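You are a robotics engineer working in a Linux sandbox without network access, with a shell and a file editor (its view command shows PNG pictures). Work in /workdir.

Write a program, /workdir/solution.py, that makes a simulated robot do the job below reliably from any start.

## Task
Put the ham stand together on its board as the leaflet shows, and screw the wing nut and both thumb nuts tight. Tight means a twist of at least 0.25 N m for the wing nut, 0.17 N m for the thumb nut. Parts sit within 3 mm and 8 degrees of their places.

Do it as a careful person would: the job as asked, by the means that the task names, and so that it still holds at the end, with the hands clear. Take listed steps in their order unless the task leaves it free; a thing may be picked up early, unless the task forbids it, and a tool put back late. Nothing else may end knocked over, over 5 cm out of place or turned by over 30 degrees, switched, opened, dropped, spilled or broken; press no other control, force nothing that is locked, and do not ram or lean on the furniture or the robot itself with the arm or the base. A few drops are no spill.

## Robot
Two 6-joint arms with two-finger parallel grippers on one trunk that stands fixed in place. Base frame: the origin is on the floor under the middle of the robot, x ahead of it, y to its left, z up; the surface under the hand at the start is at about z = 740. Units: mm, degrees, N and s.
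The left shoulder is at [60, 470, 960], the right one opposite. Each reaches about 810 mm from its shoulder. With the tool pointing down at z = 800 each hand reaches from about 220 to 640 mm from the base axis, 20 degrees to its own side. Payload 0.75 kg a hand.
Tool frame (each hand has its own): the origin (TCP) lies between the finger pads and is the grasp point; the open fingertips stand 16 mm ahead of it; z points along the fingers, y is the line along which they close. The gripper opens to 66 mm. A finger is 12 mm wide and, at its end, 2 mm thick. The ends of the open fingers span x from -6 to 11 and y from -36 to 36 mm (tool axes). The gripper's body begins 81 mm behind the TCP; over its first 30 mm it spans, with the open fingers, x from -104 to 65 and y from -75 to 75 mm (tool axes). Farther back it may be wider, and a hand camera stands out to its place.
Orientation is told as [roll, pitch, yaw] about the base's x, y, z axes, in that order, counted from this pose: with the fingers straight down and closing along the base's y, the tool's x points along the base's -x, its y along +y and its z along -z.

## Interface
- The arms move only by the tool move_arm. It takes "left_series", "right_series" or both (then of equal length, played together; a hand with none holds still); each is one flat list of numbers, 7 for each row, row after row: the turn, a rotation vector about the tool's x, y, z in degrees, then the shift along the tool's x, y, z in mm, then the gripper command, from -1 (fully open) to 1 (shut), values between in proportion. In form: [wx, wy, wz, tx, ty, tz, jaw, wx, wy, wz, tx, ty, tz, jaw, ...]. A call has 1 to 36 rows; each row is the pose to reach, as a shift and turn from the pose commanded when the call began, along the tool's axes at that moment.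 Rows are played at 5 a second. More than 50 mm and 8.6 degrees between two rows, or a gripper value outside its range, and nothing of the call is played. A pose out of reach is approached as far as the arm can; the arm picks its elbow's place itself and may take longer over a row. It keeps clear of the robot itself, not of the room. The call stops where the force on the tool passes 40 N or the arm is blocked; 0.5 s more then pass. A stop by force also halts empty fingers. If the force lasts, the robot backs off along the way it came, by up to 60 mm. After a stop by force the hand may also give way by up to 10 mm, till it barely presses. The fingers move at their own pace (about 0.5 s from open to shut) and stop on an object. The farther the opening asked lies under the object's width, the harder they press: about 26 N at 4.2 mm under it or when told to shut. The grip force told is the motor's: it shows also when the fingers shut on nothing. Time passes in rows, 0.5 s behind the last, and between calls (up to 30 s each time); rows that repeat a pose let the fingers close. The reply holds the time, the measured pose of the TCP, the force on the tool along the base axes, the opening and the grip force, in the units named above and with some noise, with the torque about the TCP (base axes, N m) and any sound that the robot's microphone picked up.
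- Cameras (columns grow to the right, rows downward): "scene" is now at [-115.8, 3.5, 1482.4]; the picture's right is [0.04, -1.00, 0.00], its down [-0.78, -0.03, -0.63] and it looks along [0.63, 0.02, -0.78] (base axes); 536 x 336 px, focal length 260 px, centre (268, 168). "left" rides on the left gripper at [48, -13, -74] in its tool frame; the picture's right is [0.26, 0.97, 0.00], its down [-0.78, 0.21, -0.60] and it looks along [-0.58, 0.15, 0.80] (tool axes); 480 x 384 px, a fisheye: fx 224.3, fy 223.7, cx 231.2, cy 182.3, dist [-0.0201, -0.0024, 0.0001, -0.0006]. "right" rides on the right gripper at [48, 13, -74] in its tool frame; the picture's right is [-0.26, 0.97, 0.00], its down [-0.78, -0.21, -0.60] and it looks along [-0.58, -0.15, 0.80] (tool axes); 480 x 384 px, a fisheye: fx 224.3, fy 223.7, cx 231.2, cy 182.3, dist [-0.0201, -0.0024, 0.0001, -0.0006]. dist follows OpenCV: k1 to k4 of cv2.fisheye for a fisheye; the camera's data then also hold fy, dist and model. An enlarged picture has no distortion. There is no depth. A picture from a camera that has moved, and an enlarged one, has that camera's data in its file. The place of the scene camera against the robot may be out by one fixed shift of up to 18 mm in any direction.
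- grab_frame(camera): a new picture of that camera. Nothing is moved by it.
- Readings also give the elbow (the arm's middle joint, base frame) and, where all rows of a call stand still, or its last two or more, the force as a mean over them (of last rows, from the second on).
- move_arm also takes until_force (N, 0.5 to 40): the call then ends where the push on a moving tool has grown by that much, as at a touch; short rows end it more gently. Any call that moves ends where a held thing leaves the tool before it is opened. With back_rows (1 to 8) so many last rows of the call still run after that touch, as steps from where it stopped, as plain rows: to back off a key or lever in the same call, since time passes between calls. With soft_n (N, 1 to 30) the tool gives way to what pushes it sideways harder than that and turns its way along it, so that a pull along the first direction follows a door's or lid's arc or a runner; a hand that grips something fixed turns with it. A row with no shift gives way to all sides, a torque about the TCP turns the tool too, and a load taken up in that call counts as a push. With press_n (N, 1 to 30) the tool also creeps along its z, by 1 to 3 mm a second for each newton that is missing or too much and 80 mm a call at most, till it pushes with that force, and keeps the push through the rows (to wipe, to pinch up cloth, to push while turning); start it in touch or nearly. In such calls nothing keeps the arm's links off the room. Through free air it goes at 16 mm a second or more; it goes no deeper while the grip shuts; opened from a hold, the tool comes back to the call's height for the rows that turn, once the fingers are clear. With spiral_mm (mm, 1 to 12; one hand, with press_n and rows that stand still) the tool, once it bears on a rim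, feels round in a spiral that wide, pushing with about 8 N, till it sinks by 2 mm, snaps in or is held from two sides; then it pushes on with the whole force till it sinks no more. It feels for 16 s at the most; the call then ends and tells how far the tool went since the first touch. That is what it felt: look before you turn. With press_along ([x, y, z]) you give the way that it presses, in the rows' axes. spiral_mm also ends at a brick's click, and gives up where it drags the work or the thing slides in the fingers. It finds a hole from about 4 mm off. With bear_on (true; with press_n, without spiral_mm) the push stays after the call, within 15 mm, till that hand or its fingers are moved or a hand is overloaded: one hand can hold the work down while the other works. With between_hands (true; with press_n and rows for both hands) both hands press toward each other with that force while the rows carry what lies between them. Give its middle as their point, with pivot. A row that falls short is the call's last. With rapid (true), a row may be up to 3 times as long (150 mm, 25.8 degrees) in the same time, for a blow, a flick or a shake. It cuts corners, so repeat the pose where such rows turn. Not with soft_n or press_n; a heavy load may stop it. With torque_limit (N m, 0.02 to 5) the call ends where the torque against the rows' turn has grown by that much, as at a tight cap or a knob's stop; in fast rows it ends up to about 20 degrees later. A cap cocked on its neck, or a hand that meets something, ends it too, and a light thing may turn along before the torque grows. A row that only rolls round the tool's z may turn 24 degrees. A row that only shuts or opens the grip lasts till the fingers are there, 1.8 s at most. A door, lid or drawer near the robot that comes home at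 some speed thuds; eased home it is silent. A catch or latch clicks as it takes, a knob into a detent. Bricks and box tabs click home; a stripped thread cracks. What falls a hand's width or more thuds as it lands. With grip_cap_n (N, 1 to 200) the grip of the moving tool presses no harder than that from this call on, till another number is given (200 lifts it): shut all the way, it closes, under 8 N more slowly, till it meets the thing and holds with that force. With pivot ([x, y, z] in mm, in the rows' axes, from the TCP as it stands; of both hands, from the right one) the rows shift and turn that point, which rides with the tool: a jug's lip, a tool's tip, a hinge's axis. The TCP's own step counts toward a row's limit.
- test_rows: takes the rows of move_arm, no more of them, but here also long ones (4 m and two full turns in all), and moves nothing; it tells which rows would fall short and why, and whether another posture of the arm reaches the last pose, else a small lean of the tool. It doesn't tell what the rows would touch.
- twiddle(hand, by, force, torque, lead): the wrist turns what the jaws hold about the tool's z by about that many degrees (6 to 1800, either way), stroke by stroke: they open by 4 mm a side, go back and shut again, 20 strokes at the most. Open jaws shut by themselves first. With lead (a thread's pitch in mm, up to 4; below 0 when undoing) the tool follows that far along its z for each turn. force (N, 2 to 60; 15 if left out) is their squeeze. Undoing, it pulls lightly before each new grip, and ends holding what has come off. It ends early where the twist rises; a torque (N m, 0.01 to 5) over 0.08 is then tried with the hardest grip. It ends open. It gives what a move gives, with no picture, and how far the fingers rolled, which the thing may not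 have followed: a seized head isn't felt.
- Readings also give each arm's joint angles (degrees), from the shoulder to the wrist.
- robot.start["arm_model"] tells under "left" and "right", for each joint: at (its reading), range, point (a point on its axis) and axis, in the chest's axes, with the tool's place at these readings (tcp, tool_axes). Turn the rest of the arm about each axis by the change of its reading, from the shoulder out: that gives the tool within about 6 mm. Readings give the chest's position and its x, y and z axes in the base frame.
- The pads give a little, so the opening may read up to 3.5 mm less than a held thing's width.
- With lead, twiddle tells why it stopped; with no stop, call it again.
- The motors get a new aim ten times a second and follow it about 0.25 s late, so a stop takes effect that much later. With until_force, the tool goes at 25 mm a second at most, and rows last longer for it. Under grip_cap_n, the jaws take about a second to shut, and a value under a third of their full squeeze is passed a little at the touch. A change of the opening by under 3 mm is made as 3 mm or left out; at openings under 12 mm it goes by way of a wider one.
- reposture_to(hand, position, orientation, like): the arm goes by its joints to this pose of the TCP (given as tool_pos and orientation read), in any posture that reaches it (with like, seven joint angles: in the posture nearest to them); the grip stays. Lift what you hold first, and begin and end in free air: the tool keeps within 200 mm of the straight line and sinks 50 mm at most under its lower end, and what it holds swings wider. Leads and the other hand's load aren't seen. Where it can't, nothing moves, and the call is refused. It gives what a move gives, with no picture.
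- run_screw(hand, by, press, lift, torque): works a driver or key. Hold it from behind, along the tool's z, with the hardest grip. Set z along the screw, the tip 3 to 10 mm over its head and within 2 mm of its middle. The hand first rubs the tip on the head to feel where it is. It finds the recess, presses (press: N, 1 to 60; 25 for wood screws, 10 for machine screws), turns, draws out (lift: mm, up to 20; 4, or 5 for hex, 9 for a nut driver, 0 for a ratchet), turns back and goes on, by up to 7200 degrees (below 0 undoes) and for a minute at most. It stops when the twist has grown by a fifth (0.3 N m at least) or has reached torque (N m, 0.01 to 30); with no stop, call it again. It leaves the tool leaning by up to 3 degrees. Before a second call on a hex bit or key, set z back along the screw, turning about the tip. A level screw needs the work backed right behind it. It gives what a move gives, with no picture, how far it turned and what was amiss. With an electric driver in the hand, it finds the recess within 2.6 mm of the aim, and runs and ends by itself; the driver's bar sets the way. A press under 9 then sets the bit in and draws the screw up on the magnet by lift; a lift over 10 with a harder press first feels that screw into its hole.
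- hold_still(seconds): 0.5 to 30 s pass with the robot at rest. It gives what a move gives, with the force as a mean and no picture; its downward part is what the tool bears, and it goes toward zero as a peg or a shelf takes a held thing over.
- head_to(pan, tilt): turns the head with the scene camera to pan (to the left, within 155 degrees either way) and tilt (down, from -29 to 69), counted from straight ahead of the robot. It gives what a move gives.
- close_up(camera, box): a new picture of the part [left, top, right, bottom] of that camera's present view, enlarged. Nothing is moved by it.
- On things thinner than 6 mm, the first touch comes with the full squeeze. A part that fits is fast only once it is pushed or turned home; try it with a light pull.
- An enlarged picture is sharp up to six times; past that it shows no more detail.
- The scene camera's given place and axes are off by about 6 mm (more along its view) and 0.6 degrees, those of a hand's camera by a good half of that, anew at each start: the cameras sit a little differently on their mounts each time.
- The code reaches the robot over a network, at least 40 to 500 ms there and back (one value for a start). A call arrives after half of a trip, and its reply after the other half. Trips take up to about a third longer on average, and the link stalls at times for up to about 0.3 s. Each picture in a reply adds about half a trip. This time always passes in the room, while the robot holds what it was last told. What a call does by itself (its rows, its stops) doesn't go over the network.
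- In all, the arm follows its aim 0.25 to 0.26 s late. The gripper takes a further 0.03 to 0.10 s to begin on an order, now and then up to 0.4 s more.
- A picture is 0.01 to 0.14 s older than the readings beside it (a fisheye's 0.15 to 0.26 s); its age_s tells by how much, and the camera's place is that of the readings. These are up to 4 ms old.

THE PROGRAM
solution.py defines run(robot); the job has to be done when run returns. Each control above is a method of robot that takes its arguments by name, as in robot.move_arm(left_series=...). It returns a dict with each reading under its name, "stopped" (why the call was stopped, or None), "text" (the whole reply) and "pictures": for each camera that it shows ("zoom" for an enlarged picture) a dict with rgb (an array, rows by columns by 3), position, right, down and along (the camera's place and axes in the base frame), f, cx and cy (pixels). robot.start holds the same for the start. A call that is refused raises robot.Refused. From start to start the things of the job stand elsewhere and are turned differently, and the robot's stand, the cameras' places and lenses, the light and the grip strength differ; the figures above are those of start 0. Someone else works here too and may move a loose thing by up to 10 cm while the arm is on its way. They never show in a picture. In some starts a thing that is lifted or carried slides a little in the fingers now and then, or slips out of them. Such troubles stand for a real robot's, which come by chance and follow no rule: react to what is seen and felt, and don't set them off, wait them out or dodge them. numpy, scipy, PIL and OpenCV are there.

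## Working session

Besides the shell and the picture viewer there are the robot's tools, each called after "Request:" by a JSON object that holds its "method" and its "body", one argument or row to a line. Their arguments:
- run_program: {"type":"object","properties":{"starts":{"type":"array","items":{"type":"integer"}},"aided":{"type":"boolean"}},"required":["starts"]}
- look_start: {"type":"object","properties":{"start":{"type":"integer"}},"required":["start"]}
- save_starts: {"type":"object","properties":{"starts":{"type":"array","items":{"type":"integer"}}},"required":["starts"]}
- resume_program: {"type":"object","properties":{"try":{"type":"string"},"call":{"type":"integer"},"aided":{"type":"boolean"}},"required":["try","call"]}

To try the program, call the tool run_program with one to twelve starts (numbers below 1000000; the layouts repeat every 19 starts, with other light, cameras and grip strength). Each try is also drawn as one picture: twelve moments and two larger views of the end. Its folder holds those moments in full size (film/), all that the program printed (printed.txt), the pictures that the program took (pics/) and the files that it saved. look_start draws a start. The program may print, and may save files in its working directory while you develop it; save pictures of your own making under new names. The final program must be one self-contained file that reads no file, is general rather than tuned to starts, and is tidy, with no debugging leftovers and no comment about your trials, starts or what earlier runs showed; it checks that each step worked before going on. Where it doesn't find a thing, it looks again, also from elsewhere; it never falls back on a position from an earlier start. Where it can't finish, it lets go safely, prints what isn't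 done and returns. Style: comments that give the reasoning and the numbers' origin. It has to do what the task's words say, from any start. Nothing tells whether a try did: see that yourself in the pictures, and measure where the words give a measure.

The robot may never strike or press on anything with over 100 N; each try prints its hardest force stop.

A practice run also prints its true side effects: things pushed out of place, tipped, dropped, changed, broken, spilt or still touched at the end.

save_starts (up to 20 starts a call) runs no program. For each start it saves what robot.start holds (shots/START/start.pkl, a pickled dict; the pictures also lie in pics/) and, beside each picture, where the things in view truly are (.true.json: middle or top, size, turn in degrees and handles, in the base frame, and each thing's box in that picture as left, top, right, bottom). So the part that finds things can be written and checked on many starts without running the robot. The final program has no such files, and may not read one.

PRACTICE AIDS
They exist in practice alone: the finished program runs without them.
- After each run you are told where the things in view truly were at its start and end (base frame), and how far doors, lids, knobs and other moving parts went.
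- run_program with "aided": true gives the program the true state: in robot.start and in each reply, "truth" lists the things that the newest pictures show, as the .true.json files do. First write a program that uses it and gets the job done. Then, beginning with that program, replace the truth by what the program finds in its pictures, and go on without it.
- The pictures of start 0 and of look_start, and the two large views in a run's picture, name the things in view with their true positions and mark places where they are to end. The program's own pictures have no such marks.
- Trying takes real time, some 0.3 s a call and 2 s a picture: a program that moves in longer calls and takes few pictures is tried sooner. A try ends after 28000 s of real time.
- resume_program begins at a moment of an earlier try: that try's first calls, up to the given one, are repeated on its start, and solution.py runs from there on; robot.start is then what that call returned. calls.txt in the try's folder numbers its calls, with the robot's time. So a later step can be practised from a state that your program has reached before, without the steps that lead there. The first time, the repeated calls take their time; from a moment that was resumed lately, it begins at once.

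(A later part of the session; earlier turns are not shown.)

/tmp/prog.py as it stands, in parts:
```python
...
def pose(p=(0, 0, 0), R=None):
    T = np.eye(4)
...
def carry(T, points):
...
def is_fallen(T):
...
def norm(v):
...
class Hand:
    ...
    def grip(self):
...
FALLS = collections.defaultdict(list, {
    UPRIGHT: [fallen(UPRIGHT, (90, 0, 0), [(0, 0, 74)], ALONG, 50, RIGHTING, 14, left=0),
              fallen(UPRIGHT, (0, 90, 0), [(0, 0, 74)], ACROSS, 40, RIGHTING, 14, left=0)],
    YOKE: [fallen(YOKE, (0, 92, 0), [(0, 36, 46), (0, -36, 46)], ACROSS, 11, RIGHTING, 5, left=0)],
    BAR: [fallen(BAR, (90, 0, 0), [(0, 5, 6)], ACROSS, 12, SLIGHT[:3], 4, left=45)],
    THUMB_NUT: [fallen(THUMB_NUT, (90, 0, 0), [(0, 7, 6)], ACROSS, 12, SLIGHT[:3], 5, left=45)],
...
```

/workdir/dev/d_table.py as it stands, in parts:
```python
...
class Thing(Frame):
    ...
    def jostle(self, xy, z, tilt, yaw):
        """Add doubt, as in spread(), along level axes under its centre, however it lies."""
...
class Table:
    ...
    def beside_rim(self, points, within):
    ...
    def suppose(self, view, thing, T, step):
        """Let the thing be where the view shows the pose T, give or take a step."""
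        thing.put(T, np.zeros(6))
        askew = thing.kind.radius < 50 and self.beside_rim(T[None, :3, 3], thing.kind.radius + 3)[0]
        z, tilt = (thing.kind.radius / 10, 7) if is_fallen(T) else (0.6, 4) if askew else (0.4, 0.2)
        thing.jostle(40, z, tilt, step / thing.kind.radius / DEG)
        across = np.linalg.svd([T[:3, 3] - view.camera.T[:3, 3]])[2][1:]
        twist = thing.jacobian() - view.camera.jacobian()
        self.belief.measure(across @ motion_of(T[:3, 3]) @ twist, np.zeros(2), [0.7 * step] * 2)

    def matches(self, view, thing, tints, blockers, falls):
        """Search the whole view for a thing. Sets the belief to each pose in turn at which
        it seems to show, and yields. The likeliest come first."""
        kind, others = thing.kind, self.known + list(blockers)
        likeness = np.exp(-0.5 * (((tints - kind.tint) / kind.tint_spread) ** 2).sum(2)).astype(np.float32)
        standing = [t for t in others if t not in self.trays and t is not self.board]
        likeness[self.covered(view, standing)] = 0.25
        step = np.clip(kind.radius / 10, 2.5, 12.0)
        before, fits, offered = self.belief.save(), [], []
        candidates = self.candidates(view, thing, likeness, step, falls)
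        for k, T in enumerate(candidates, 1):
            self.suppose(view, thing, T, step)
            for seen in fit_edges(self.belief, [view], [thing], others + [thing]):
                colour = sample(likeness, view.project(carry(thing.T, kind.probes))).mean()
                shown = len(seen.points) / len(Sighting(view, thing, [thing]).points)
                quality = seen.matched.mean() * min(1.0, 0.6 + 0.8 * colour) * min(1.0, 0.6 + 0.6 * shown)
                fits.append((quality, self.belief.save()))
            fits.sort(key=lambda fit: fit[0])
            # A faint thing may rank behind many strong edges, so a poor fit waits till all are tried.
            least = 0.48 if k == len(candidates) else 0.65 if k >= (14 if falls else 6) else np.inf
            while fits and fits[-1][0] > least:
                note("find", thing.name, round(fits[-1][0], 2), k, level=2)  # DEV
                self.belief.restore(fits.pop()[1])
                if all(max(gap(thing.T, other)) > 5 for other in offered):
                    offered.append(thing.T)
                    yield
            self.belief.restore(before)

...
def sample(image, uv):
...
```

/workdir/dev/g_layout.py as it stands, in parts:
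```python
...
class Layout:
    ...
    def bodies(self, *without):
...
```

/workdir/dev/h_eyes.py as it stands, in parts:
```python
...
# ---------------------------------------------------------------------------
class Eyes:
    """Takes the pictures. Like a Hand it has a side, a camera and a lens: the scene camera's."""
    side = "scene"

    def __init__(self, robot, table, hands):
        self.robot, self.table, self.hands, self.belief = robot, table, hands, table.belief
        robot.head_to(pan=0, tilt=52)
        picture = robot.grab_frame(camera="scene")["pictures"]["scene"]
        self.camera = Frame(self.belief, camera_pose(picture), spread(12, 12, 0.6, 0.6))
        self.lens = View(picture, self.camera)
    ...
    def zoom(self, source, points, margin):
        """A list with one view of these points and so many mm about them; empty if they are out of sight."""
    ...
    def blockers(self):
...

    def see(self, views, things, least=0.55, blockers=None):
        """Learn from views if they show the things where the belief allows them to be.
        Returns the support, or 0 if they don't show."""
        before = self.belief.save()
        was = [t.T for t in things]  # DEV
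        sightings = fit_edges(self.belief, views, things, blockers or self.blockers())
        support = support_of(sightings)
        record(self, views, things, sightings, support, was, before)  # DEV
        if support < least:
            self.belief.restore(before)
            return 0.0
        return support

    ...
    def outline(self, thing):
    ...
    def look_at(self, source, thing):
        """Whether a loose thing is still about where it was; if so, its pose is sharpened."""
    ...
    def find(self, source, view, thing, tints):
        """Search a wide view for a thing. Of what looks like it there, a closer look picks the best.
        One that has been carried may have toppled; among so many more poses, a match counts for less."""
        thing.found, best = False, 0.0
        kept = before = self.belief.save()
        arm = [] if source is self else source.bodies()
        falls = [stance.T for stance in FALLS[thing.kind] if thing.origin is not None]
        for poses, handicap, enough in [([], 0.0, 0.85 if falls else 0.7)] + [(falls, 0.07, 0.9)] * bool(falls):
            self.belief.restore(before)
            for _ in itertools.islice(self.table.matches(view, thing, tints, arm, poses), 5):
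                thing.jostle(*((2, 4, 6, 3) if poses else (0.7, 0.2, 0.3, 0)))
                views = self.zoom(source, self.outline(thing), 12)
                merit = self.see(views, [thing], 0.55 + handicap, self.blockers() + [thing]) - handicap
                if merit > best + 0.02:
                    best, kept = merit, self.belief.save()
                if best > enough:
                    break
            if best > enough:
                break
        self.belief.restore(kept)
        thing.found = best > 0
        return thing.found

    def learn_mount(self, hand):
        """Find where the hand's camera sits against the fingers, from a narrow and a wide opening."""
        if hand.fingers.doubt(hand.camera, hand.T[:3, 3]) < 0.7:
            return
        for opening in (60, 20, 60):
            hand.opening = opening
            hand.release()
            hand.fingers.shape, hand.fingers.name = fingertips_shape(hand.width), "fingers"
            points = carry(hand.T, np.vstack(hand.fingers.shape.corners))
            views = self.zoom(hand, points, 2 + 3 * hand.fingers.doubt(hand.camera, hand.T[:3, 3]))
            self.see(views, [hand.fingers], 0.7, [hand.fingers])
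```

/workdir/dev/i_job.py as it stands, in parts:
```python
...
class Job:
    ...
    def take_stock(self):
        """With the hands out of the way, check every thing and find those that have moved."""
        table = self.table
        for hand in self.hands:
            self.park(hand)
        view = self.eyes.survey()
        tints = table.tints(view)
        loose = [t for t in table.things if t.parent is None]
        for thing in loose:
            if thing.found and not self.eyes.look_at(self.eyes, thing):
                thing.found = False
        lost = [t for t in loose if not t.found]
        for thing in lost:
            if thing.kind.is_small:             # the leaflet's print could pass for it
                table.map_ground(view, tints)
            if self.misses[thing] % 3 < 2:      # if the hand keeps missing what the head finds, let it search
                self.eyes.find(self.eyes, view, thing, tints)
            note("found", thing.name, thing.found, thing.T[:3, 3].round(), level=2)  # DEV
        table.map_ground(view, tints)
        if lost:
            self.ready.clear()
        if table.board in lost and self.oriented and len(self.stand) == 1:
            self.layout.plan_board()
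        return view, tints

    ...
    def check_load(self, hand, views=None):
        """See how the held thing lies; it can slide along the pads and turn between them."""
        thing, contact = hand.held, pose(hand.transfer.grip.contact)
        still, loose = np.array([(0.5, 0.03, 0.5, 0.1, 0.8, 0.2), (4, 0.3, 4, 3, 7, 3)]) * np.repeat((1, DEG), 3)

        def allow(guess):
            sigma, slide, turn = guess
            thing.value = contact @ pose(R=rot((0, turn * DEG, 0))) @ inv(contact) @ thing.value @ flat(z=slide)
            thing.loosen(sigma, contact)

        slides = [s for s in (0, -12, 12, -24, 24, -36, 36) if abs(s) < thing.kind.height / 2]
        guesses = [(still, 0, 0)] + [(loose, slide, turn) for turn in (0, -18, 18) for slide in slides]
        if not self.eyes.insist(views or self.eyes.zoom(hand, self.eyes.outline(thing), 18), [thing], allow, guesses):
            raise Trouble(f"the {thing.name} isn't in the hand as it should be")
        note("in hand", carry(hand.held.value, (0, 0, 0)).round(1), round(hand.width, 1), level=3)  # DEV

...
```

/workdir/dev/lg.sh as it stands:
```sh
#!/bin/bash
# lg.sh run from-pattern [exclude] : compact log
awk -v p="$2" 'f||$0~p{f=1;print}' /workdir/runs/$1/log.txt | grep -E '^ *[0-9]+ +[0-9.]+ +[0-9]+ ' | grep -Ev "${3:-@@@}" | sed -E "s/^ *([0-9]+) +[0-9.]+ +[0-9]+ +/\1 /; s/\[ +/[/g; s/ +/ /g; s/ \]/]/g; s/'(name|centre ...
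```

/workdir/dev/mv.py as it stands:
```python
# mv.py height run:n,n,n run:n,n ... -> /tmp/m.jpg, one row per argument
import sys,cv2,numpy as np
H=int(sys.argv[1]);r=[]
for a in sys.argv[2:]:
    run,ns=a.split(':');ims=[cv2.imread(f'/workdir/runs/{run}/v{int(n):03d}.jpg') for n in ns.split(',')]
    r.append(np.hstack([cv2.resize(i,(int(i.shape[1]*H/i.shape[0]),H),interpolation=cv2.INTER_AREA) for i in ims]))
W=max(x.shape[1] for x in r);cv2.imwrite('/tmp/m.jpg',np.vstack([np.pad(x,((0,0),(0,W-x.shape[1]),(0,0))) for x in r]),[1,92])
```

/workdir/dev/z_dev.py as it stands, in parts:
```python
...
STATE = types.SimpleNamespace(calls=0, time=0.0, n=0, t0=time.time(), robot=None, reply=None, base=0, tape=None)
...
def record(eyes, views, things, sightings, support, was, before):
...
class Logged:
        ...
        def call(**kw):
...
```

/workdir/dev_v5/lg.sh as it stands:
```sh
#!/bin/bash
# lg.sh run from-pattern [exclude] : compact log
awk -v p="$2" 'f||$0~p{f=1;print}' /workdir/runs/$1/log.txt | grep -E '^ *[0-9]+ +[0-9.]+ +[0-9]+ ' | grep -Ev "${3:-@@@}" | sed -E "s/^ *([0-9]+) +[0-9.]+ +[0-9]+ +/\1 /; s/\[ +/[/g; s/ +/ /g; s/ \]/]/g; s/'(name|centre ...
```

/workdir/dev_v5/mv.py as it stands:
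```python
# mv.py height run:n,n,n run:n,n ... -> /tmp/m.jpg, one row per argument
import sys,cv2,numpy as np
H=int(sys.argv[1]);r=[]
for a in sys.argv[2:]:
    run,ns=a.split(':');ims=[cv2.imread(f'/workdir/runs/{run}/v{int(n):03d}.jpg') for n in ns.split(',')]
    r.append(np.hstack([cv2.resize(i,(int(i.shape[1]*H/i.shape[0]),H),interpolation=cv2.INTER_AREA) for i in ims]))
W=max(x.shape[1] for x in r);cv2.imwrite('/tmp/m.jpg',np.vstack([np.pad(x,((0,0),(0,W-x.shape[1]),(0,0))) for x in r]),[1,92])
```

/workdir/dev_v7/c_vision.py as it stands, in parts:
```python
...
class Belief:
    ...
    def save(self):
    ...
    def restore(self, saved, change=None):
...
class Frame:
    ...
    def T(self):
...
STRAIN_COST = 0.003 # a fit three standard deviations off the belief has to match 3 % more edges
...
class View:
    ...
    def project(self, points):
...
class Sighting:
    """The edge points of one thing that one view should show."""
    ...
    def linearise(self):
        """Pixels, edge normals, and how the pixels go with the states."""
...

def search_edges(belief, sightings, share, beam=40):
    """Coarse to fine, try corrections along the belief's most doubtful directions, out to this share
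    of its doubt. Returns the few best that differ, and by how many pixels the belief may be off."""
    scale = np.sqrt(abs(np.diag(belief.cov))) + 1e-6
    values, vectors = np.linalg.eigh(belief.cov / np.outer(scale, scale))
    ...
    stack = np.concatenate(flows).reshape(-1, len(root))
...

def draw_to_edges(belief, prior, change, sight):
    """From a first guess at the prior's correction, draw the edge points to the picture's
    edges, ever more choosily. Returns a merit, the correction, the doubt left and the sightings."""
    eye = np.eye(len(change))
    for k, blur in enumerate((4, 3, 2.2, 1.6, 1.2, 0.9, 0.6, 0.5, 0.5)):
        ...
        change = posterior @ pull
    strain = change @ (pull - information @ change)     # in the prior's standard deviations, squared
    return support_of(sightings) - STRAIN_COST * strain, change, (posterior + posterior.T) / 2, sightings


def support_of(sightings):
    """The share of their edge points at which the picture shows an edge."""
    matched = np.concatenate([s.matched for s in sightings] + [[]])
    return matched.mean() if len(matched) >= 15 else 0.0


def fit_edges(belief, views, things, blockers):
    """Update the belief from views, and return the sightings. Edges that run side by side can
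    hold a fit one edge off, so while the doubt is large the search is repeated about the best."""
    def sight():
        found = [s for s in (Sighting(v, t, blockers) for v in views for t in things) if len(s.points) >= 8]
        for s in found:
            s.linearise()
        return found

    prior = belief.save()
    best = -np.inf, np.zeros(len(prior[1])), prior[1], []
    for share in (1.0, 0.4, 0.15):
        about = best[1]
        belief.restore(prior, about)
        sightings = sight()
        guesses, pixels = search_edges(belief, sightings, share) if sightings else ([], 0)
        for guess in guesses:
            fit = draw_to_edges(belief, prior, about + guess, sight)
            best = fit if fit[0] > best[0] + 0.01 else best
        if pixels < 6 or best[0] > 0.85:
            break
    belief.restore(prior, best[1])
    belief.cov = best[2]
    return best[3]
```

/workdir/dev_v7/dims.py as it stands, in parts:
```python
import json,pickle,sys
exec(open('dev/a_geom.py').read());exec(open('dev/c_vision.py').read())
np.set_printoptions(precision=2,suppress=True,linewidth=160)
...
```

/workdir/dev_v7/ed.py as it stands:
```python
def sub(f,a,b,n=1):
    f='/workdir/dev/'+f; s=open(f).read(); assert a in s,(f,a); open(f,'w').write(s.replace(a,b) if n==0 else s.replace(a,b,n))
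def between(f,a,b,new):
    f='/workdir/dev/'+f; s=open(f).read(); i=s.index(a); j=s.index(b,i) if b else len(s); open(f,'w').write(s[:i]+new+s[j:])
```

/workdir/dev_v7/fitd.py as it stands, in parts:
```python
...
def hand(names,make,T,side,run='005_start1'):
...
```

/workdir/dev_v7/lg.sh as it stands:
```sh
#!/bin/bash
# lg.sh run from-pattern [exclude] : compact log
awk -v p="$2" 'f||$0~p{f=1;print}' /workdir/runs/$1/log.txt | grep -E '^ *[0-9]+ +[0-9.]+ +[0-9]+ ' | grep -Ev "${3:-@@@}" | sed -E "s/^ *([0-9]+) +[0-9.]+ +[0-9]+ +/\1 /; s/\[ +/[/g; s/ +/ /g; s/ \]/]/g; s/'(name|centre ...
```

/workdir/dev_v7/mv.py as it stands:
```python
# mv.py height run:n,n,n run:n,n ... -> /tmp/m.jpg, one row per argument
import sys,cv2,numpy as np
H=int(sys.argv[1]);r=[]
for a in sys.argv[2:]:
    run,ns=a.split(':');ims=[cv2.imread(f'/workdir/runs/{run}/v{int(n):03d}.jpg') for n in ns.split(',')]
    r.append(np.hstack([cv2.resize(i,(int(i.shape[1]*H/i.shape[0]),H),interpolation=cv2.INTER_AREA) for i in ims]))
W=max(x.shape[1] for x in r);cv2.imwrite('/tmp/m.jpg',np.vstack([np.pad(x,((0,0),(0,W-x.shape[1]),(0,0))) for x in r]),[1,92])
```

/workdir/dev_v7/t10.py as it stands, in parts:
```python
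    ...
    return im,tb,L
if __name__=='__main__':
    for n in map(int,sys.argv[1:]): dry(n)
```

```bash
cd /workdir; X='in hand|TRUTH|checkpoint|travel|board:|tray:|arm:|dish:|cradle:|bar:|thumb nut:|upright:|yoke:'; W=130 dev/lg.sh 037_start116 'fetch wing' "$X" | awk '/fitted wing/{print;exit} {print}' | head -75; echo; W=130 dev/lg.sh 037_start119 '^ ' | grep -E 'find thumb|found thumb|searched|TROUBLE|fetch|dragged'
```

```text
245 fetch wing nut left lean -36 w 3.20 cost 7.90 [576. 344. 745.] to [505. 345. 746.]
247 v160 left 0.55 wing nut:384:0.55 moved [2.56 2.44]
247 v161 left 0.84 wing nut:389:0.84 moved [3.42 9.69]
248 arrive left [-0.5 -1.4 -0.3] 0.46 3.40
249 v162 left 0.88 wing nut:405:0.88 moved [0.57 0.79]
250 arrive left [-0.3 -0.4 -0.3] 0.20 3.30
251 v163 left 0.89 wing nut:400:0.89 moved [1.01 0.2]
251 grasp wing nut miss [-0.14 0.06 -0.41] 0.22
252 width 2.20 of 3.20 32.80
254 v164 left 0.00 moved [0. 0.]
254 v165 left 0.00 moved [0. 0.]
254 v166 left 0.00 moved [0. 0.]
254 v167 left 0.66 wing nut:235:0.66 moved [11.1 19.41]
256 v168 left 0.00 wing nut:208:0.00 moved [0.01 0.01]
256 v169 left 0.51 wing nut:272:0.51 moved [5.5 6.39]
256 v170 left 0.30 wing nut:241:0.30 moved [11.9 10.8]
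256 v171 left 0.42 wing nut:282:0.42 moved [8.3 15.41]
257 TROUBLE something is in the way ['set_down', 'arrive']
278 v181 left 0.57 wing nut:234:0.57 moved [2.72 1.68]
278 v182 left 0.44 wing nut:318:0.44 moved [13.53 6.8]
278 v183 left 0.30 wing nut:177:0.30 moved [7.81 8.32]
278 v184 left 0.55 wing nut:239:0.55 moved [13.32 16.92]
279 TROUBLE something is in the way ['set_down', 'arrive']
302 v194 left 0.02 wing nut:252:0.02 moved [0.31 0.18]
302 v195 left 0.08 wing nut:25:0.08 moved [13.48 7.78]
302 v196 left 0.05 wing nut:53:0.05 moved [7.24 5.05]
302 v197 left 0.03 wing nut:274:0.03 moved [0.37 1.95]
303 arrive left [-0.6 2. 0.1] 0.31 2.70
304 touch 13.07 12.59 3.10
305 touch 16.07 15.18 3.50
306 touch 19.07 17.88 3.50
307 touch 22.07 18.98 4.90
308 touch 25.07 19.87 6.40
312 v198 left 0.47 wing nut:221:0.47 moved [3.75 2.4]
312 v199 left 0.52 wing nut:211:0.52 moved [2.8 2.73]
312 TROUBLE the wing nut isn't where it was put ['set_down']
331 v205 scene 0.53 wing nut:64:0.53 moved [3.18 3.23]
331 v206 scene 0.58 wing nut:67:0.58 moved [3.11 8.17]
341 fetch wing nut left lean -24 w 3.20 cost 8.70 [579. 340. 744.] to [505. 345. 746.]
343 v214 left 0.33 wing nut:387:0.33 moved [7.6 1.17]
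343 v215 left 0.47 wing nut:387:0.47 moved [8.8 7.03]
343 TROUBLE the wing nut is out of sight ['dropping', 'fetch', 'take', 'close_in']
361 find wing nut 0.79 6
362 v223 scene 0.66 wing nut:74:0.66 moved [0.13 0.15]
362 find wing nut 0.71 6
363 v224 scene 0.83 wing nut:73:0.83 moved [0.46 1.28]
363 found wing nut True [592. 345. 740.]
364 fetch wing nut left lean -12 w 3.20 cost 7.50 [592. 345. 740.] to [505. 360. 746.]
366 v227 left 0.88 wing nut:369:0.88 moved [0.87 0.37]
367 arrive left [1.7 1.5 -1.4] 0.18 2.60
368 v228 left 0.85 wing nut:424:0.85 moved [0.31 0.13]
369 arrive left [-0.2 -0.1 1.6] 0.31 2.20
370 arrive left [0.2 0.3 0.5] 0.25 1.80
371 v229 left 0.81 wing nut:429:0.81 moved [0.28 0.06]
371 grasp wing nut miss [0.29 -0.29 0.09] 0.30
372 width 2.20 of 3.20 33.00
374 v230 left 0.00 moved [0. 0.]
374 v231 left 0.00 moved [0. 0.]
374 v232 left 0.00 moved [0. 0.]
374 v233 left 0.00 moved [0. 0.]
374 TROUBLE the wing nut isn't in the hand as it should be ['dropping', 'fetch', 'check_load']
395 v243 left 0.00 moved [0. 0.]
395 v244 left 0.00 moved [0. 0.]
395 v245 left 0.00 moved [0. 0.]
395 v246 left 0.00 moved [0. 0.]
396 arrive left [1.4 1. -0.3] 0.38 1.80
397 touch 12.72 9.46 10.10
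398 touch 15.72 9.66 14.40
402 v247 left 0.84 wing nut:218:0.84 moved [2.49 0.33]
402 fetch wing nut left lean 0 w 17 cost 4.30 [505. 362. 746.] to [349. 180. 930.]
404 v248 left 0.82 wing nut:299:0.82 moved [0.5 0.06]
405 arrive left [0.9 -0.1 1.7] 0.43 2.60
406 v249 left 0.85 wing nut:328:0.85 moved [0.41 0.03]
407 arrive left [-0.3 0. 0.5] 0.19 2.10
408 v250 left 0.85 wing nut:345:0.85 moved [0.56 0.05]

21 find thumb nut 0.95 6
22 found thumb nut True [518. -385. 746.]
22 find thumb nut 0.95 1
23 found thumb nut True [347. -290. 740.]
50 fetch clamp bar right lean 0 w 20 cost 3.90 [331. -154. 740.] to [430. -300. 746.]
119 dragged [354.39 83.3 739.82] -89.14
119 fetch cradle right lean -12 w 44 cost 5.70 [602. -279. 740.] to [357. -67. 770.]
153 fetch dish left lean 0 w 58 cost 1.60 [495. 391. 746.] to [354. 93. 770.]
183 fetch upright left lean 0 w 40 cost 0.80 [471. 548. 746.] to [352. 248. 769.]
244 fetch arm left lean 0 w 40 cost 2.40 [399. 475. 746.] to [352. 233. 909.]
282 fetch wing nut left lean 24 w 17 cost 6.00 [382. 370. 746.] to [385. 390. 746.]
300 fetch wing nut left lean 0 w 17 cost 3.70 [386. 391. 746.] to [352. 248. 929.]
428 fetch clamp bar right lean 0 w 20 cost 4.40 [429. -302. 746.] to [333. 21. 770.]
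448 fetch clamp bar left lean 0 w 20 cost 3.50 [334. 19. 770.] to [415. 405. 746.]
472 fetch thumb nut right lean 12 w 24 cost 5.10 [519. -376. 746.] to [307. 21. 770.]
490 fetch thumb nut left lean 0 w 24 cost 3.00 [307. 21. 770.] to [475. 270. 740.]
510 fetch thumb nut right lean 12 w 24 cost 3.70 [346. -282. 740.] to [307. 21. 769.]
529 fetch thumb nut left lean 0 w 24 cost 3.50 [305. 19. 769.] to [385. 450. 746.]
554 fetch yoke right lean 55 w 11 cost 3.50 [498. -200. 748.] to [352. 164. 911.]
572 TROUBLE INJECTED DROP direct ['dropping']
594 found thumb nut False [476. 271. 740.]
599 find thumb nut 0.59 35
600 find thumb nut 0.58 35
601 find thumb nut 0.58 35
602 find thumb nut 0.58 35
603 find thumb nut 0.58 35
625 TROUBLE the thumb nut is nowhere to be seen ['search']
642 found thumb nut False [476. 271. 740.]
643 fetch yoke right lean 12 w 11 cost 16.20 [491. -227. 756.] to [353. 164. 911.]
695 fetch clamp bar left lean 0 w 20 cost 2.40 [415. 408. 746.] to [353. 165. 991.]
741 find thumb nut 0.85 1
742 searched thumb nut [473. 271. 740.]
742 fetch thumb nut left lean 0 w 24 cost 2.20 [473. 271. 740.] to [389. 166. 1003.]
876 fetch thumb nut left lean 0 w 24 cost 2.30 [386. 452. 746.] to [315. 164. 1003.]
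```

```bash
cd /workdir; W=120 dev/lg.sh 037_start119 '^ *58[0-9] ' 'in hand|TRUTH|checkpoint' | awk '/TROUBLE/{print;exit} {print}' | tail -32; python3 dev/mv.py 330 037_start116:163,167,169,181,194 037_start116:198,214,229,230,247
```

```text
592 find yoke 0.58 40
593 v272 scene 0.84 yoke:135:0.84 moved [10.35 6.9]
593 find yoke 0.49 40
594 v273 scene 0.37 yoke:117:0.37 moved [7.19 7.58]
594 found yoke True [491. -227. 756.]
594 found thumb nut False [476. 271. 740.]
595 v274 scene 0.93 board:54:0.96 dish:22:1.00 upright:101:0.96 arm:230:0.94 wing nut:79:0.83 moved [0.18 0.08]
595 v275 scene 0.83 wing nut:79:0.83 moved [0.03 0.04]
595 travel left [501. 314. 921.] via 0 18
597 travel left [505. 113. 921.] via 0 18
599 find thumb nut 0.59 35
600 v276 left 0.36 thumb nut:80:0.36 moved [6.09 2.68]
600 find thumb nut 0.58 35
601 v277 left 0.36 thumb nut:80:0.36 moved [2.49 2.29]
601 find thumb nut 0.58 35
602 v278 left 0.34 thumb nut:79:0.34 moved [1.88 14.88]
602 find thumb nut 0.58 35
603 v279 left 0.44 thumb nut:79:0.44 moved [5.64 10.28]
603 find thumb nut 0.58 35
604 v280 left 0.33 thumb nut:78:0.33 moved [9.64 15.34]
604 travel left [257. 341. 913.] via 1 18
606 travel left [495. 513. 921.] via 1 18
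608 travel left [291. 124. 997.] via 0 18
610 travel left [284. 513. 921.] via 1 18
612 travel left [250. 560. 1100.] via 0 18
613 travel right [470. -143. 914.] via 0 18
615 travel right [300. -110. 921.] via 0 18
617 travel right [501. -314. 921.] via 0 18
619 travel right [295. -313. 921.] via 0 18
621 travel right [495. -513. 921.] via 0 18
623 travel right [284. -513. 921.] via 0 18
625 TROUBLE the thumb nut is nowhere to be seen ['search']
```

View /tmp/m.jpg

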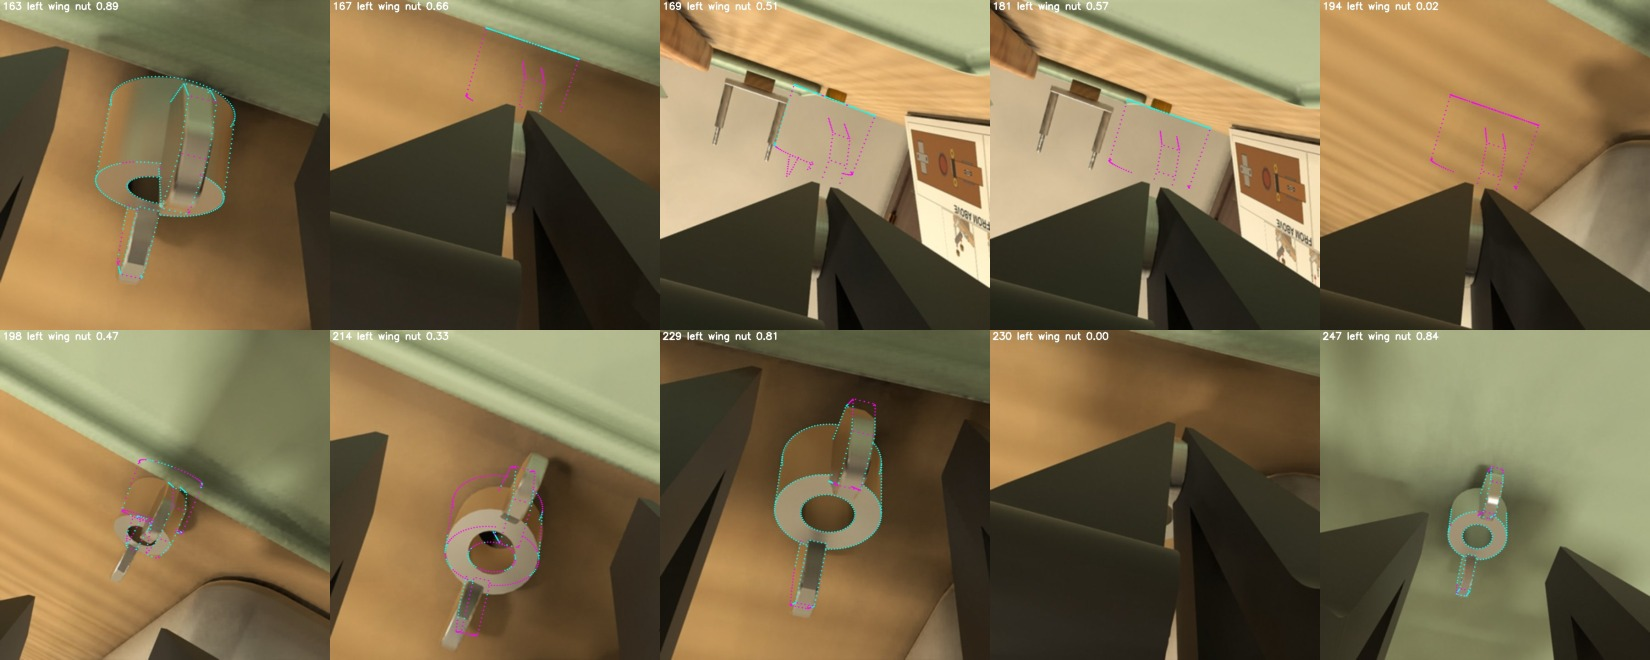

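```bash
cd /workdir; ls runs/037_start119/pics | wc -l; ls runs/037_start119/pics | sed -n '1,6p'; grep -nE '^ *(596|597|598|741) ' runs/037_start119/calls.txt | cut -c1-200; ls runs/037_start119/ck_*
```

```text
822
000_left.json
000_left.png
000_right.json
000_right.png
000_scene.json
000_scene.png
596:596 1217.6 s move_arm
597:597 1217.9 s close_up
598:598 1223.0 s move_arm
741:741 1486.9 s close_up
runs/037_start119/ck_s1.pkl
runs/037_start119/ck_s10.pkl
runs/037_start119/ck_s10a.pkl
runs/037_start119/ck_s2.pkl
runs/037_start119/ck_s2a.pkl
runs/037_start119/ck_s3.pkl
runs/037_start119/ck_s3a.pkl
runs/037_start119/ck_s4.pkl
runs/037_start119/ck_s4a.pkl
runs/037_start119/ck_s5.pkl
runs/037_start119/ck_s5a.pkl
runs/037_start119/ck_s6.pkl
runs/037_start119/ck_s6a.pkl
runs/037_start119/ck_s7.pkl
runs/037_start119/ck_s7a.pkl
runs/037_start119/ck_s8.pkl
runs/037_start119/ck_s8a.pkl
runs/037_start119/ck_s9.pkl
runs/037_start119/ck_s9a.pkl
runs/037_start119/ck_t572.pkl
runs/037_start119/ck_t625.pkl
```

```bash
cd /workdir; cat > dev/pc.py <<'EOF'
# pc.py run call.. -> picture files of those calls
import sys,glob,json
def files(run,calls):
    L=[l.split() for l in open(f'/workdir/runs/{run}/calls.txt') if l[0].isdigit()]
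    z=[int(l[0]) for l in L if l[3]=='close_up']; fs=sorted(glob.glob(f'/workdir/runs/{run}/pics/*zoom*.json'),key=lambda f:int(f.split('/')[-1].split('_')[0]))
    return [fs[z.index(c)] for c in calls], len(z), len(fs)
if __name__=='__main__': print(files(sys.argv[1],[int(c) for c in sys.argv[2:]]))
EOF
python3 dev/pc.py 037_start119 597 599 741 || ls runs/037_start119/pics | tail -5
```

```text
(['/workdir/runs/037_start119/pics/650_zoom.json', '/workdir/runs/037_start119/pics/652_zoom.json', '/workdir/runs/037_start119/pics/796_zoom.json'], 383, 383)
```

```bash
cd /workdir; python3 - <<'EOF'
import cv2,numpy as np
ims=[cv2.imread(f'runs/037_start119/pics/{n}_zoom.png') for n in (650,652,796)]
print([i.shape for i in ims])
cv2.imwrite('/tmp/m.jpg',np.hstack([cv2.resize(i,(480,480)) for i in ims]))
EOF
```

```text
[(480, 480, 3), (480, 480, 3), (480, 480, 3)]
```

View /tmp/m.jpg

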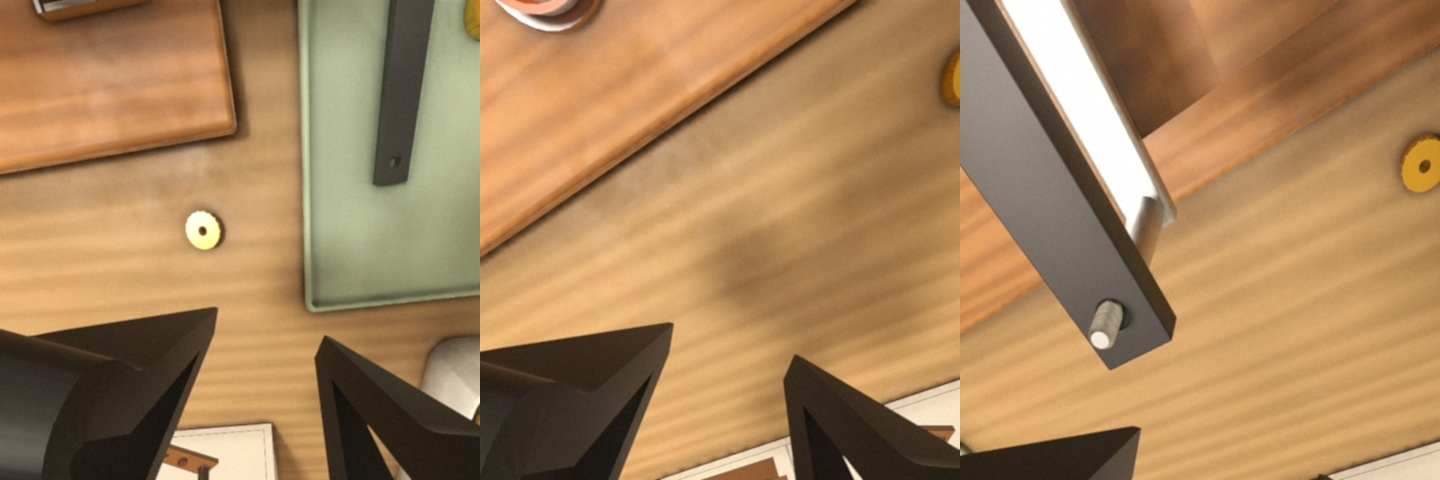

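```bash
cd /workdir/dev; python3 - <<'EOF'
from ed import *
sub('c_vision.py','''def search_edges(''','''def exposure(view, thing, blockers):
    """The share of a thing's edges that these blockers leave in sight."""
    return len(Sighting(view, thing, blockers + [thing]).points) / max(1, len(Sighting(view, thing, [thing]).points))


def search_edges(''')
sub('d_table.py','''                shown = len(seen.points) / len(Sighting(view, thing, [thing]).points)
''','''                shown = exposure(view, thing, others)
''')
sub('d_table.py','''        standing = [t for t''','''        if view.camera.parent:      # to a hand's camera, straight above it, a flat top may mirror the lamp
            likeness[view.rgb.max(2) > 240] = 0.6
        standing = [t for t''')
sub('h_eyes.py','''    def see(self, views''','''    def exposure(self, source, thing):
        return exposure(source.lens, thing, [body for body in self.blockers() if body is not thing])

    def see(self, views''')
sub('i_job.py','''            if thing.found and not self.eyes.look_at(self.eyes, thing):
                thing.found = False
''','''            if thing.found and not self.eyes.look_at(self.eyes, thing):
                thing.found = self.eyes.exposure(self.eyes, thing) < 0.3     # behind the stand it may well be there
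''')
sub('i_job.py','''        thing, contact = hand.held, pose(hand.transfer.grip.contact)
''','''        thing, contact = hand.held, pose(hand.transfer.grip.contact)
        if not views and self.eyes.exposure(hand, thing) < 0.1:     # behind the fingers, only the opening tells of it
            return
''')
EOF
cd ..; X='in hand|TRUTH|checkpoint|travel|board:|tray:|arm:|dish:|cradle:|bar:|thumb nut:|upright:|wing nut:|find yoke'; for s in 114 115 118; do echo == $s;  W=110 dev/lg.sh 037_start$s 'INJECTED' "$X" | head -32; done
```

```text
== 114
513 TROUBLE INJECTED DROP ['dropping']
531 v243 scene 0.77 yoke:190:0.77 moved [0.78 0.19]
532 v244 scene 0.43 yoke:194:0.43 moved [0.72 0.61]
533 v245 scene 0.46 yoke:196:0.46 moved [0.58 0.5]
534 v246 scene 0.43 yoke:192:0.43 moved [0.63 0.66]
535 v247 scene 0.43 yoke:192:0.43 moved [0.56 0.31]
536 v248 scene 0.49 yoke:92:0.49 moved [17.44 9.52]
537 v249 scene 0.37 yoke:119:0.37 moved [4.55 4.5]
537 found yoke True [506. -313. 748.]
538 fetch yoke right lean 30 w 11 cost 1.90 [506. -313. 748.] to [341. 84. 911.]
540 v252 right 0.58 yoke:124:0.58 moved [6.92 0.83]
540 v253 right 0.72 yoke:65:0.72 moved [7.85 2.85]
541 arrive right [0.9 0.4 -0.2] 0.11 3.80
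542 v254 right 0.42 yoke:198:0.42 moved [0.74 2.08]
542 v255 right 0.37 yoke:171:0.37 moved [4.15 7.23]
542 TROUBLE the yoke is out of sight ['dropping', 'fetch', 'take', 'close_in']
560 v262 scene 0.76 yoke:190:0.76 moved [0.19 0.29]
561 v263 scene 0.45 yoke:194:0.45 moved [0.39 0.47]
562 v264 scene 0.49 yoke:192:0.49 moved [0.29 0.15]
563 v265 scene 0.42 yoke:192:0.42 moved [0.4 0.06]
563 found yoke True [506. -313. 748.]
564 fetch yoke right lean 45 w 11 cost 2.40 [506. -313. 748.] to [341. 84. 911.]
566 v268 right 0.48 yoke:138:0.48 moved [6.86 0.86]
566 v269 right 0.78 yoke:84:0.78 moved [5.09 4.64]
567 arrive right [1.3 -1.1 1.6] 0.68 2.40
568 v270 right 0.58 yoke:136:0.58 moved [1.86 0.45]
568 v271 right 0.74 yoke:77:0.74 moved [0.64 6.21]
569 arrive right [-0. 0.9 0.2] 0.53 2.40
570 v272 right 0.28 yoke:117:0.28 moved [1.17 0.48]
570 v273 right 0.46 yoke:96:0.46 moved [14.72 5.41]
570 TROUBLE the yoke is out of sight ['dropping', 'fetch', 'take', 'close_in']
587 found yoke False [508. -316. 748.]
== 115
531 TROUBLE INJECTED DROP ['dropping']
546 v255 scene 0.00 moved [0. 0.]
546 v256 scene 0.00 moved [0. 0.]
549 v259 scene 0.00 yoke:11:1.00 moved [0.31 0.37]
550 v260 scene 0.00 yoke:13:1.00 moved [0.38 0.55]
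551 v261 scene 0.54 yoke:137:0.54 moved [19.87 18.19]
552 v262 scene 0.66 yoke:182:0.66 moved [3.1 0.58]
553 v263 scene 0.79 yoke:44:0.79 moved [2.13 6.11]
554 v264 scene 0.67 yoke:136:0.67 moved [8.96 7.27]
555 v265 scene 0.63 yoke:95:0.63 moved [3.74 3.91]
555 found yoke True [347. -132. 754.]
555 find clamp bar 0.52 40
556 find clamp bar 0.50 40
557 find clamp bar 0.50 40
558 find clamp bar 0.50 40
559 find clamp bar 0.49 40
560 found clamp bar False [460. 242. 740.]
563 find clamp bar 0.67 6
564 find clamp bar 0.67 6
564 find clamp bar 0.67 6
564 find clamp bar 0.54 7
564 find clamp bar 0.58 22
565 find clamp bar 0.57 22
565 find clamp bar 0.57 22
565 find clamp bar 0.57 22
565 find clamp bar 0.57 22
566 find clamp bar 0.57 22
566 find clamp bar 0.55 22
567 searched clamp bar [457. 240. 740.]
569 v277 right 0.47 yoke:105:0.47 moved [4.84 1.25]
569 v278 right 0.67 yoke:94:0.67 moved [11.34 5.09]
569 v279 right 0.75 yoke:97:0.75 moved [13.98 11.97]
== 118
519 TROUBLE INJECTED DROP ['dropping']
537 v245 scene 0.74 yoke:165:0.74 moved [0.37 0.16]
538 v246 scene 0.66 yoke:165:0.66 moved [1.03 0.58]
539 v247 scene 0.61 yoke:165:0.61 moved [0.8 0.43]
540 v248 scene 0.46 yoke:172:0.46 moved [0.95 0.56]
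541 v249 scene 0.43 yoke:165:0.43 moved [0.33 0.19]
541 found yoke True [447. -186. 748.]
542 fetch yoke right lean 45 w 11 cost 2.80 [447. -186. 748.] to [308. 174. 911.]
544 v255 right 0.36 yoke:148:0.36 moved [8.95 1.16]
544 v256 right 0.77 yoke:59:0.77 moved [9.93 4.82]
545 arrive right [0.8 0.5 0.3] 0.23 3.70
546 v257 right 0.39 yoke:129:0.39 moved [0.51 0.25]
546 v258 right 0.69 yoke:36:0.69 moved [10.81 3.84]
547 arrive right [-1.1 0.3 -0.7] 0.27 3.70
548 v259 right 0.30 yoke:120:0.30 moved [0.83 0.58]
548 v260 right 0.41 yoke:109:0.41 moved [7.59 7.9]
548 TROUBLE the yoke is out of sight ['dropping', 'fetch', 'take', 'close_in']
566 v267 scene 0.75 yoke:165:0.75 moved [0.44 0.23]
567 v268 scene 0.66 yoke:165:0.66 moved [1.04 0.58]
568 v269 scene 0.61 yoke:165:0.61 moved [0.65 0.38]
569 v270 scene 0.57 yoke:160:0.57 moved [1.56 0.92]
570 v271 scene 0.45 yoke:166:0.45 moved [1.13 0.61]
570 found yoke True [446. -185. 748.]
571 fetch yoke right lean 45 w 11 cost 4.80 [446. -185. 748.] to [308. 174. 911.]
573 v277 right 0.36 yoke:149:0.36 moved [9.41 1.24]
573 v278 right 0.78 yoke:45:0.78 moved [7.5 5.29]
574 arrive right [2. 1.2 0.8] 0.49 3.30
575 v279 right 0.49 yoke:124:0.49 moved [1.61 0.92]
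575 v280 right 0.74 yoke:64:0.74 moved [2.87 7.69]
576 arrive right [-1.1 2.1 0.1] 0.13 3.30
577 arrive right [1.8 -1.1 -0.2] 0.37 3.30
578 arrive right [-0.4 -0.3 -0.8] 0.54 3.00
```

```bash
cd /workdir; python3 dev/mv.py 300 037_start114:243,248,253 037_start115:262,263,279 037_start118:245,256,258
```

```text
(no output)
```

View /tmp/m.jpg

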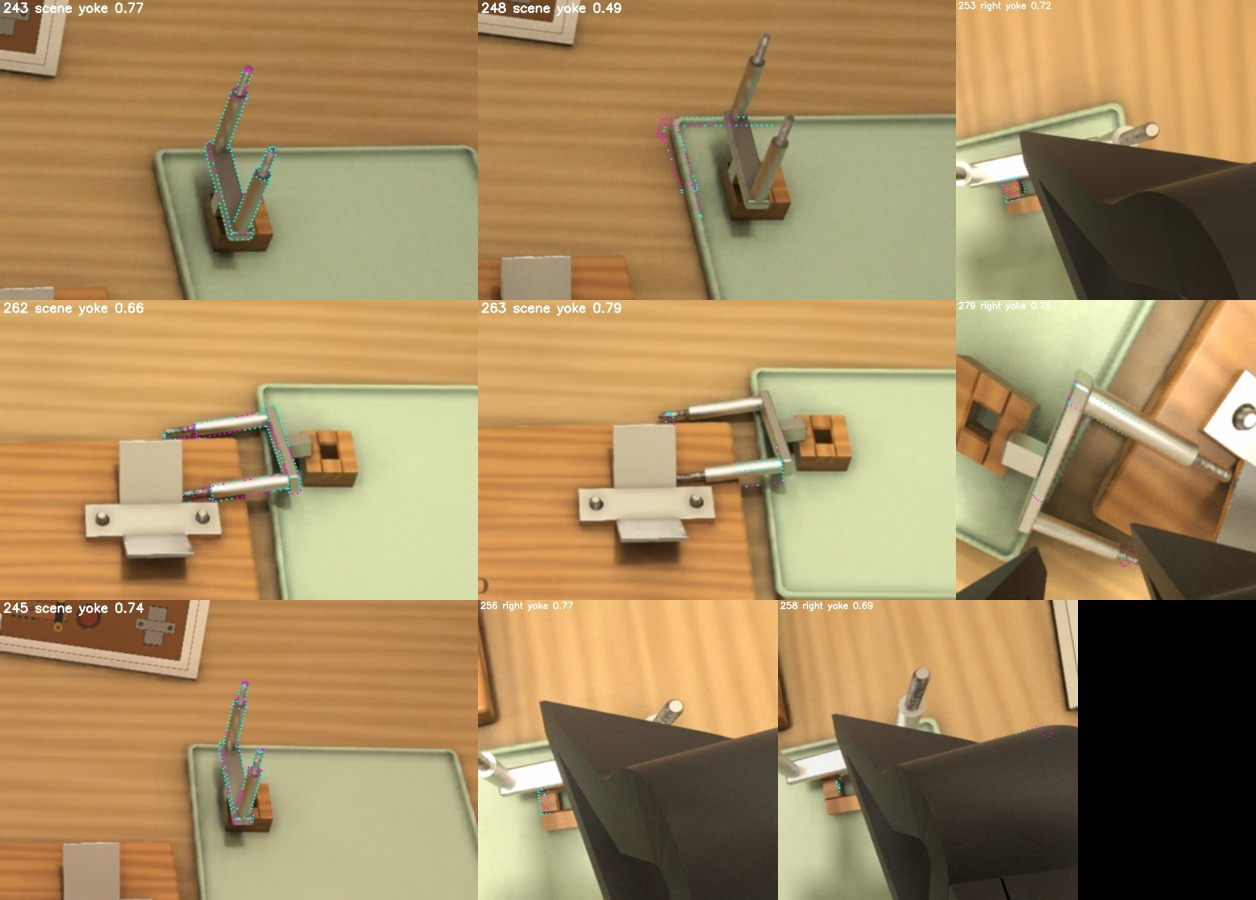

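```bash
cd /workdir/dev; python3 - <<'EOF'
from ed import *
between('c_vision.py','''def draw_to_edges(''','''    eye = np.eye(len(change))''','''def draw_to_edges(belief, prior, change, sight):
    """From a first guess at the prior's correction, draw the edge points to the picture's edges,
    ever more choosily. Returns the correction, the doubt left, the sightings, and the strain."""
''')
between('c_vision.py','''    strain = change @ (pull''',None,'''    strain = change @ (pull - information @ change)     # in the prior's standard deviations, squared
    return change, (posterior + posterior.T) / 2, sightings, strain


def fit_edges(belief, views, things, blockers):
    """Update the belief from views. Returns the support: the share of the edge points at which the
    pictures show an edge. A fit gains nothing by hiding most of the points that were expected.
    Edges side by side can hold a fit one edge off, so while the doubt is large the search is repeated."""
    def sight():
        found = [s for s in (Sighting(v, t, blockers) for v in views for t in things) if len(s.points) >= 8]
        for s in found:
            s.linearise()
        return found

    prior = belief.save()
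    expected = max(25, 0.7 * sum(len(s.points) for s in sight()))
    best, support, about, doubt = -np.inf, 0.0, np.zeros(len(prior[1])), prior[1]
    STATE.sightings = []  # DEV
    for share in (1.0, 0.4, 0.15):
        belief.restore(prior, about)
        sightings = sight()
        guesses, pixels = search_edges(belief, sightings, share) if sightings else ([], 0)
        for guess in [about + guess for guess in guesses]:
            change, posterior, sightings, strain = draw_to_edges(belief, prior, guess, sight)
            matched = sum(s.matched.sum() for s in sightings) / max(expected, sum(len(s.points) for s in sightings))
            if matched - STRAIN_COST * strain > best + 0.01:
                best, support, about, doubt = matched - STRAIN_COST * strain, matched, change, posterior
                STATE.sightings = sightings  # DEV
        if pixels < 6 or best > 0.85:
            break
    belief.restore(prior, about)
    belief.cov = doubt
    return support
''')
sub('h_eyes.py','''        sightings = fit_edges(self.belief, views, things, blockers or self.blockers())
        support = support_of(sightings)
        record(self, views, things, sightings, support, was, before)  # DEV
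        if support < least:''','''        support = fit_edges(self.belief, views, things, blockers or self.blockers())
        record(self, views, things, STATE.sightings, support, was, before)  # DEV
        if support < least:''')
between('d_table.py','''            for seen in fit_edges(''','''            fits.sort(''','''            support = fit_edges(self.belief, [view], [thing], others + [thing])
            colour = sample(likeness, view.project(carry(thing.T, kind.probes))).mean()
            quality = support * min(1.0, 0.6 + 0.8 * colour) * min(1.0, 0.6 + 0.6 * exposure(view, thing, others))
            fits.append((quality, self.belief.save()))
''')
between('d_table.py','''        askew = thing.kind.radius < 50''','''        thing.jostle(40''','''        if is_fallen(T):
            z, tilt = thing.kind.radius / 10, 7
        elif any(norm(body.T[:3, 3] - T[:3, 3]) < 40 for body in self.holder):     # it may stand on top of that
            z, tilt = 12, 1
        elif thing.kind.radius < 50 and self.beside_rim(T[None, :3, 3], thing.kind.radius + 3)[0]:
            z, tilt = 0.6, 4
        else:
            z, tilt = 0.4, 0.2
''')
between('h_eyes.py','''        thing.found, best = False, 0.0''','''    def learn_mount''','''        thing.found, best = False, FAIR
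        kept = before = self.belief.save()
        arm = [] if source is self else source.bodies()
        falls = [stance.T for stance in FALLS[thing.kind] if thing.origin is not None]
        for poses, handicap, enough in [([], 0.0, 0.85 if falls else 0.7)] + [(falls, 0.07, 0.9)] * bool(falls):
            self.belief.restore(before)
            for _ in itertools.islice(self.table.matches(view, thing, tints, arm, poses), 5):
                thing.jostle(*((2, 4, 6, 3) if poses else (0.7, 0.2, 0.3, 0)))
                support = self.see(self.zoom(source, self.outline(thing), 12), [thing], blockers=self.blockers() + [thing])
                merit = support * min(1.0, 0.3 + self.exposure(source, thing)) - handicap
                if merit > best:
                    best, kept = merit + 0.02, self.belief.save()
                if best > enough:
                    break
            if best > enough:
                break
        self.belief.restore(kept)
        thing.found = kept is not before
        return thing.found

''')
sub('h_eyes.py','least=0.55, blockers','least=FAIR, blockers')
sub('h_eyes.py','''class Eyes:
''','''FAIR = 0.55     # the least support that counts as seeing a thing; a clear view gives 0.7 to 1


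class Eyes:
''')
EOF
grep -n "support_of" *.py | head; sed -n '/def draw_to_edges/,$p' c_vision.py | head -30; grep -h -oE 'v[0-9]+ (scene|left|right)[+a-z]* [0-9.]+ [a-z ]+:[0-9]+:[0-9.]+ moved' ../runs/037_*/log.txt | awk '{split($(NF-1),a,":"); if (a[2]<30) print $2,$3,$4,a[2]}' | sort | uniq -c | sort -rn | head
```

```text
t25.py:9:    cv2.putText(im,f'{name} {support_of(ss):.2f}',(5,20),0,.7,(255,255,255),2); ims.append(im)
t25.py:19:        r=o(*a); print(round(support_of(r[2]),2),end=' '); return r
def draw_to_edges(belief, prior, change, sight):
    """From a first guess at the prior's correction, draw the edge points to the picture's edges,
    ever more choosily. Returns the correction, the doubt left, the sightings, and the strain."""
    eye = np.eye(len(change))
    for k, blur in enumerate((4, 3, 2.2, 1.6, 1.2, 0.9, 0.6, 0.5, 0.5)):
        belief.restore(prior, change)
        if k in (0, 4):
            sightings = sight()
        information, pull = 0 * eye, 0 * change
        for s in sightings:
            s.linearise()
            width = np.hypot(s.noise, blur)[:, None]
            offset, strength = s.view.crossings(s.uv, s.normals, int(min(14, 3 * width.max())))
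            match = strength * np.exp(-0.5 * (offset / width) ** 2)
            total = match.sum(1) + 1e-9
            miss = (match * offset).sum(1) / total
            # Neighbouring points share their errors, so many count no more than 40.
            weight = total / (total + 0.3) / width[:, 0] ** 2 * min(1.0, 40 / len(miss))
            rows = np.einsum("ni,nij->nj", s.normals, s.by_twist)
            information += s.twist.T @ (rows.T * weight) @ rows @ s.twist
            pull += s.twist.T @ (rows.T @ (weight * miss))
            s.matched = np.minimum(1.0, 1.5 * match.max(1))
        posterior = np.linalg.solve(eye + prior[1] @ information, prior[1])
        pull += information @ change
        change = posterior @ pull
    strain = change @ (pull - information @ change)     # in the prior's standard deviations, squared
    return change, (posterior + posterior.T) / 2, sightings, strain


def fit_edges(belief, views, things, blockers):
      4 left 0.71 board:17:0.71 17
      3 scene 0.81 thumb 22
      3 left 0.82 board:17:0.82 17
      3 left 0.77 board:16:0.77 16
      3 left 0.72 board:16:0.72 16
      3 left 0.68 board:18:0.68 18
      3 left 0.67 board:18:0.67 18
      3 left 0.66 board:18:0.66 18
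      2 left 0.82 board:16:0.82 16
      2 left 0.81 board:17:0.81 17
```

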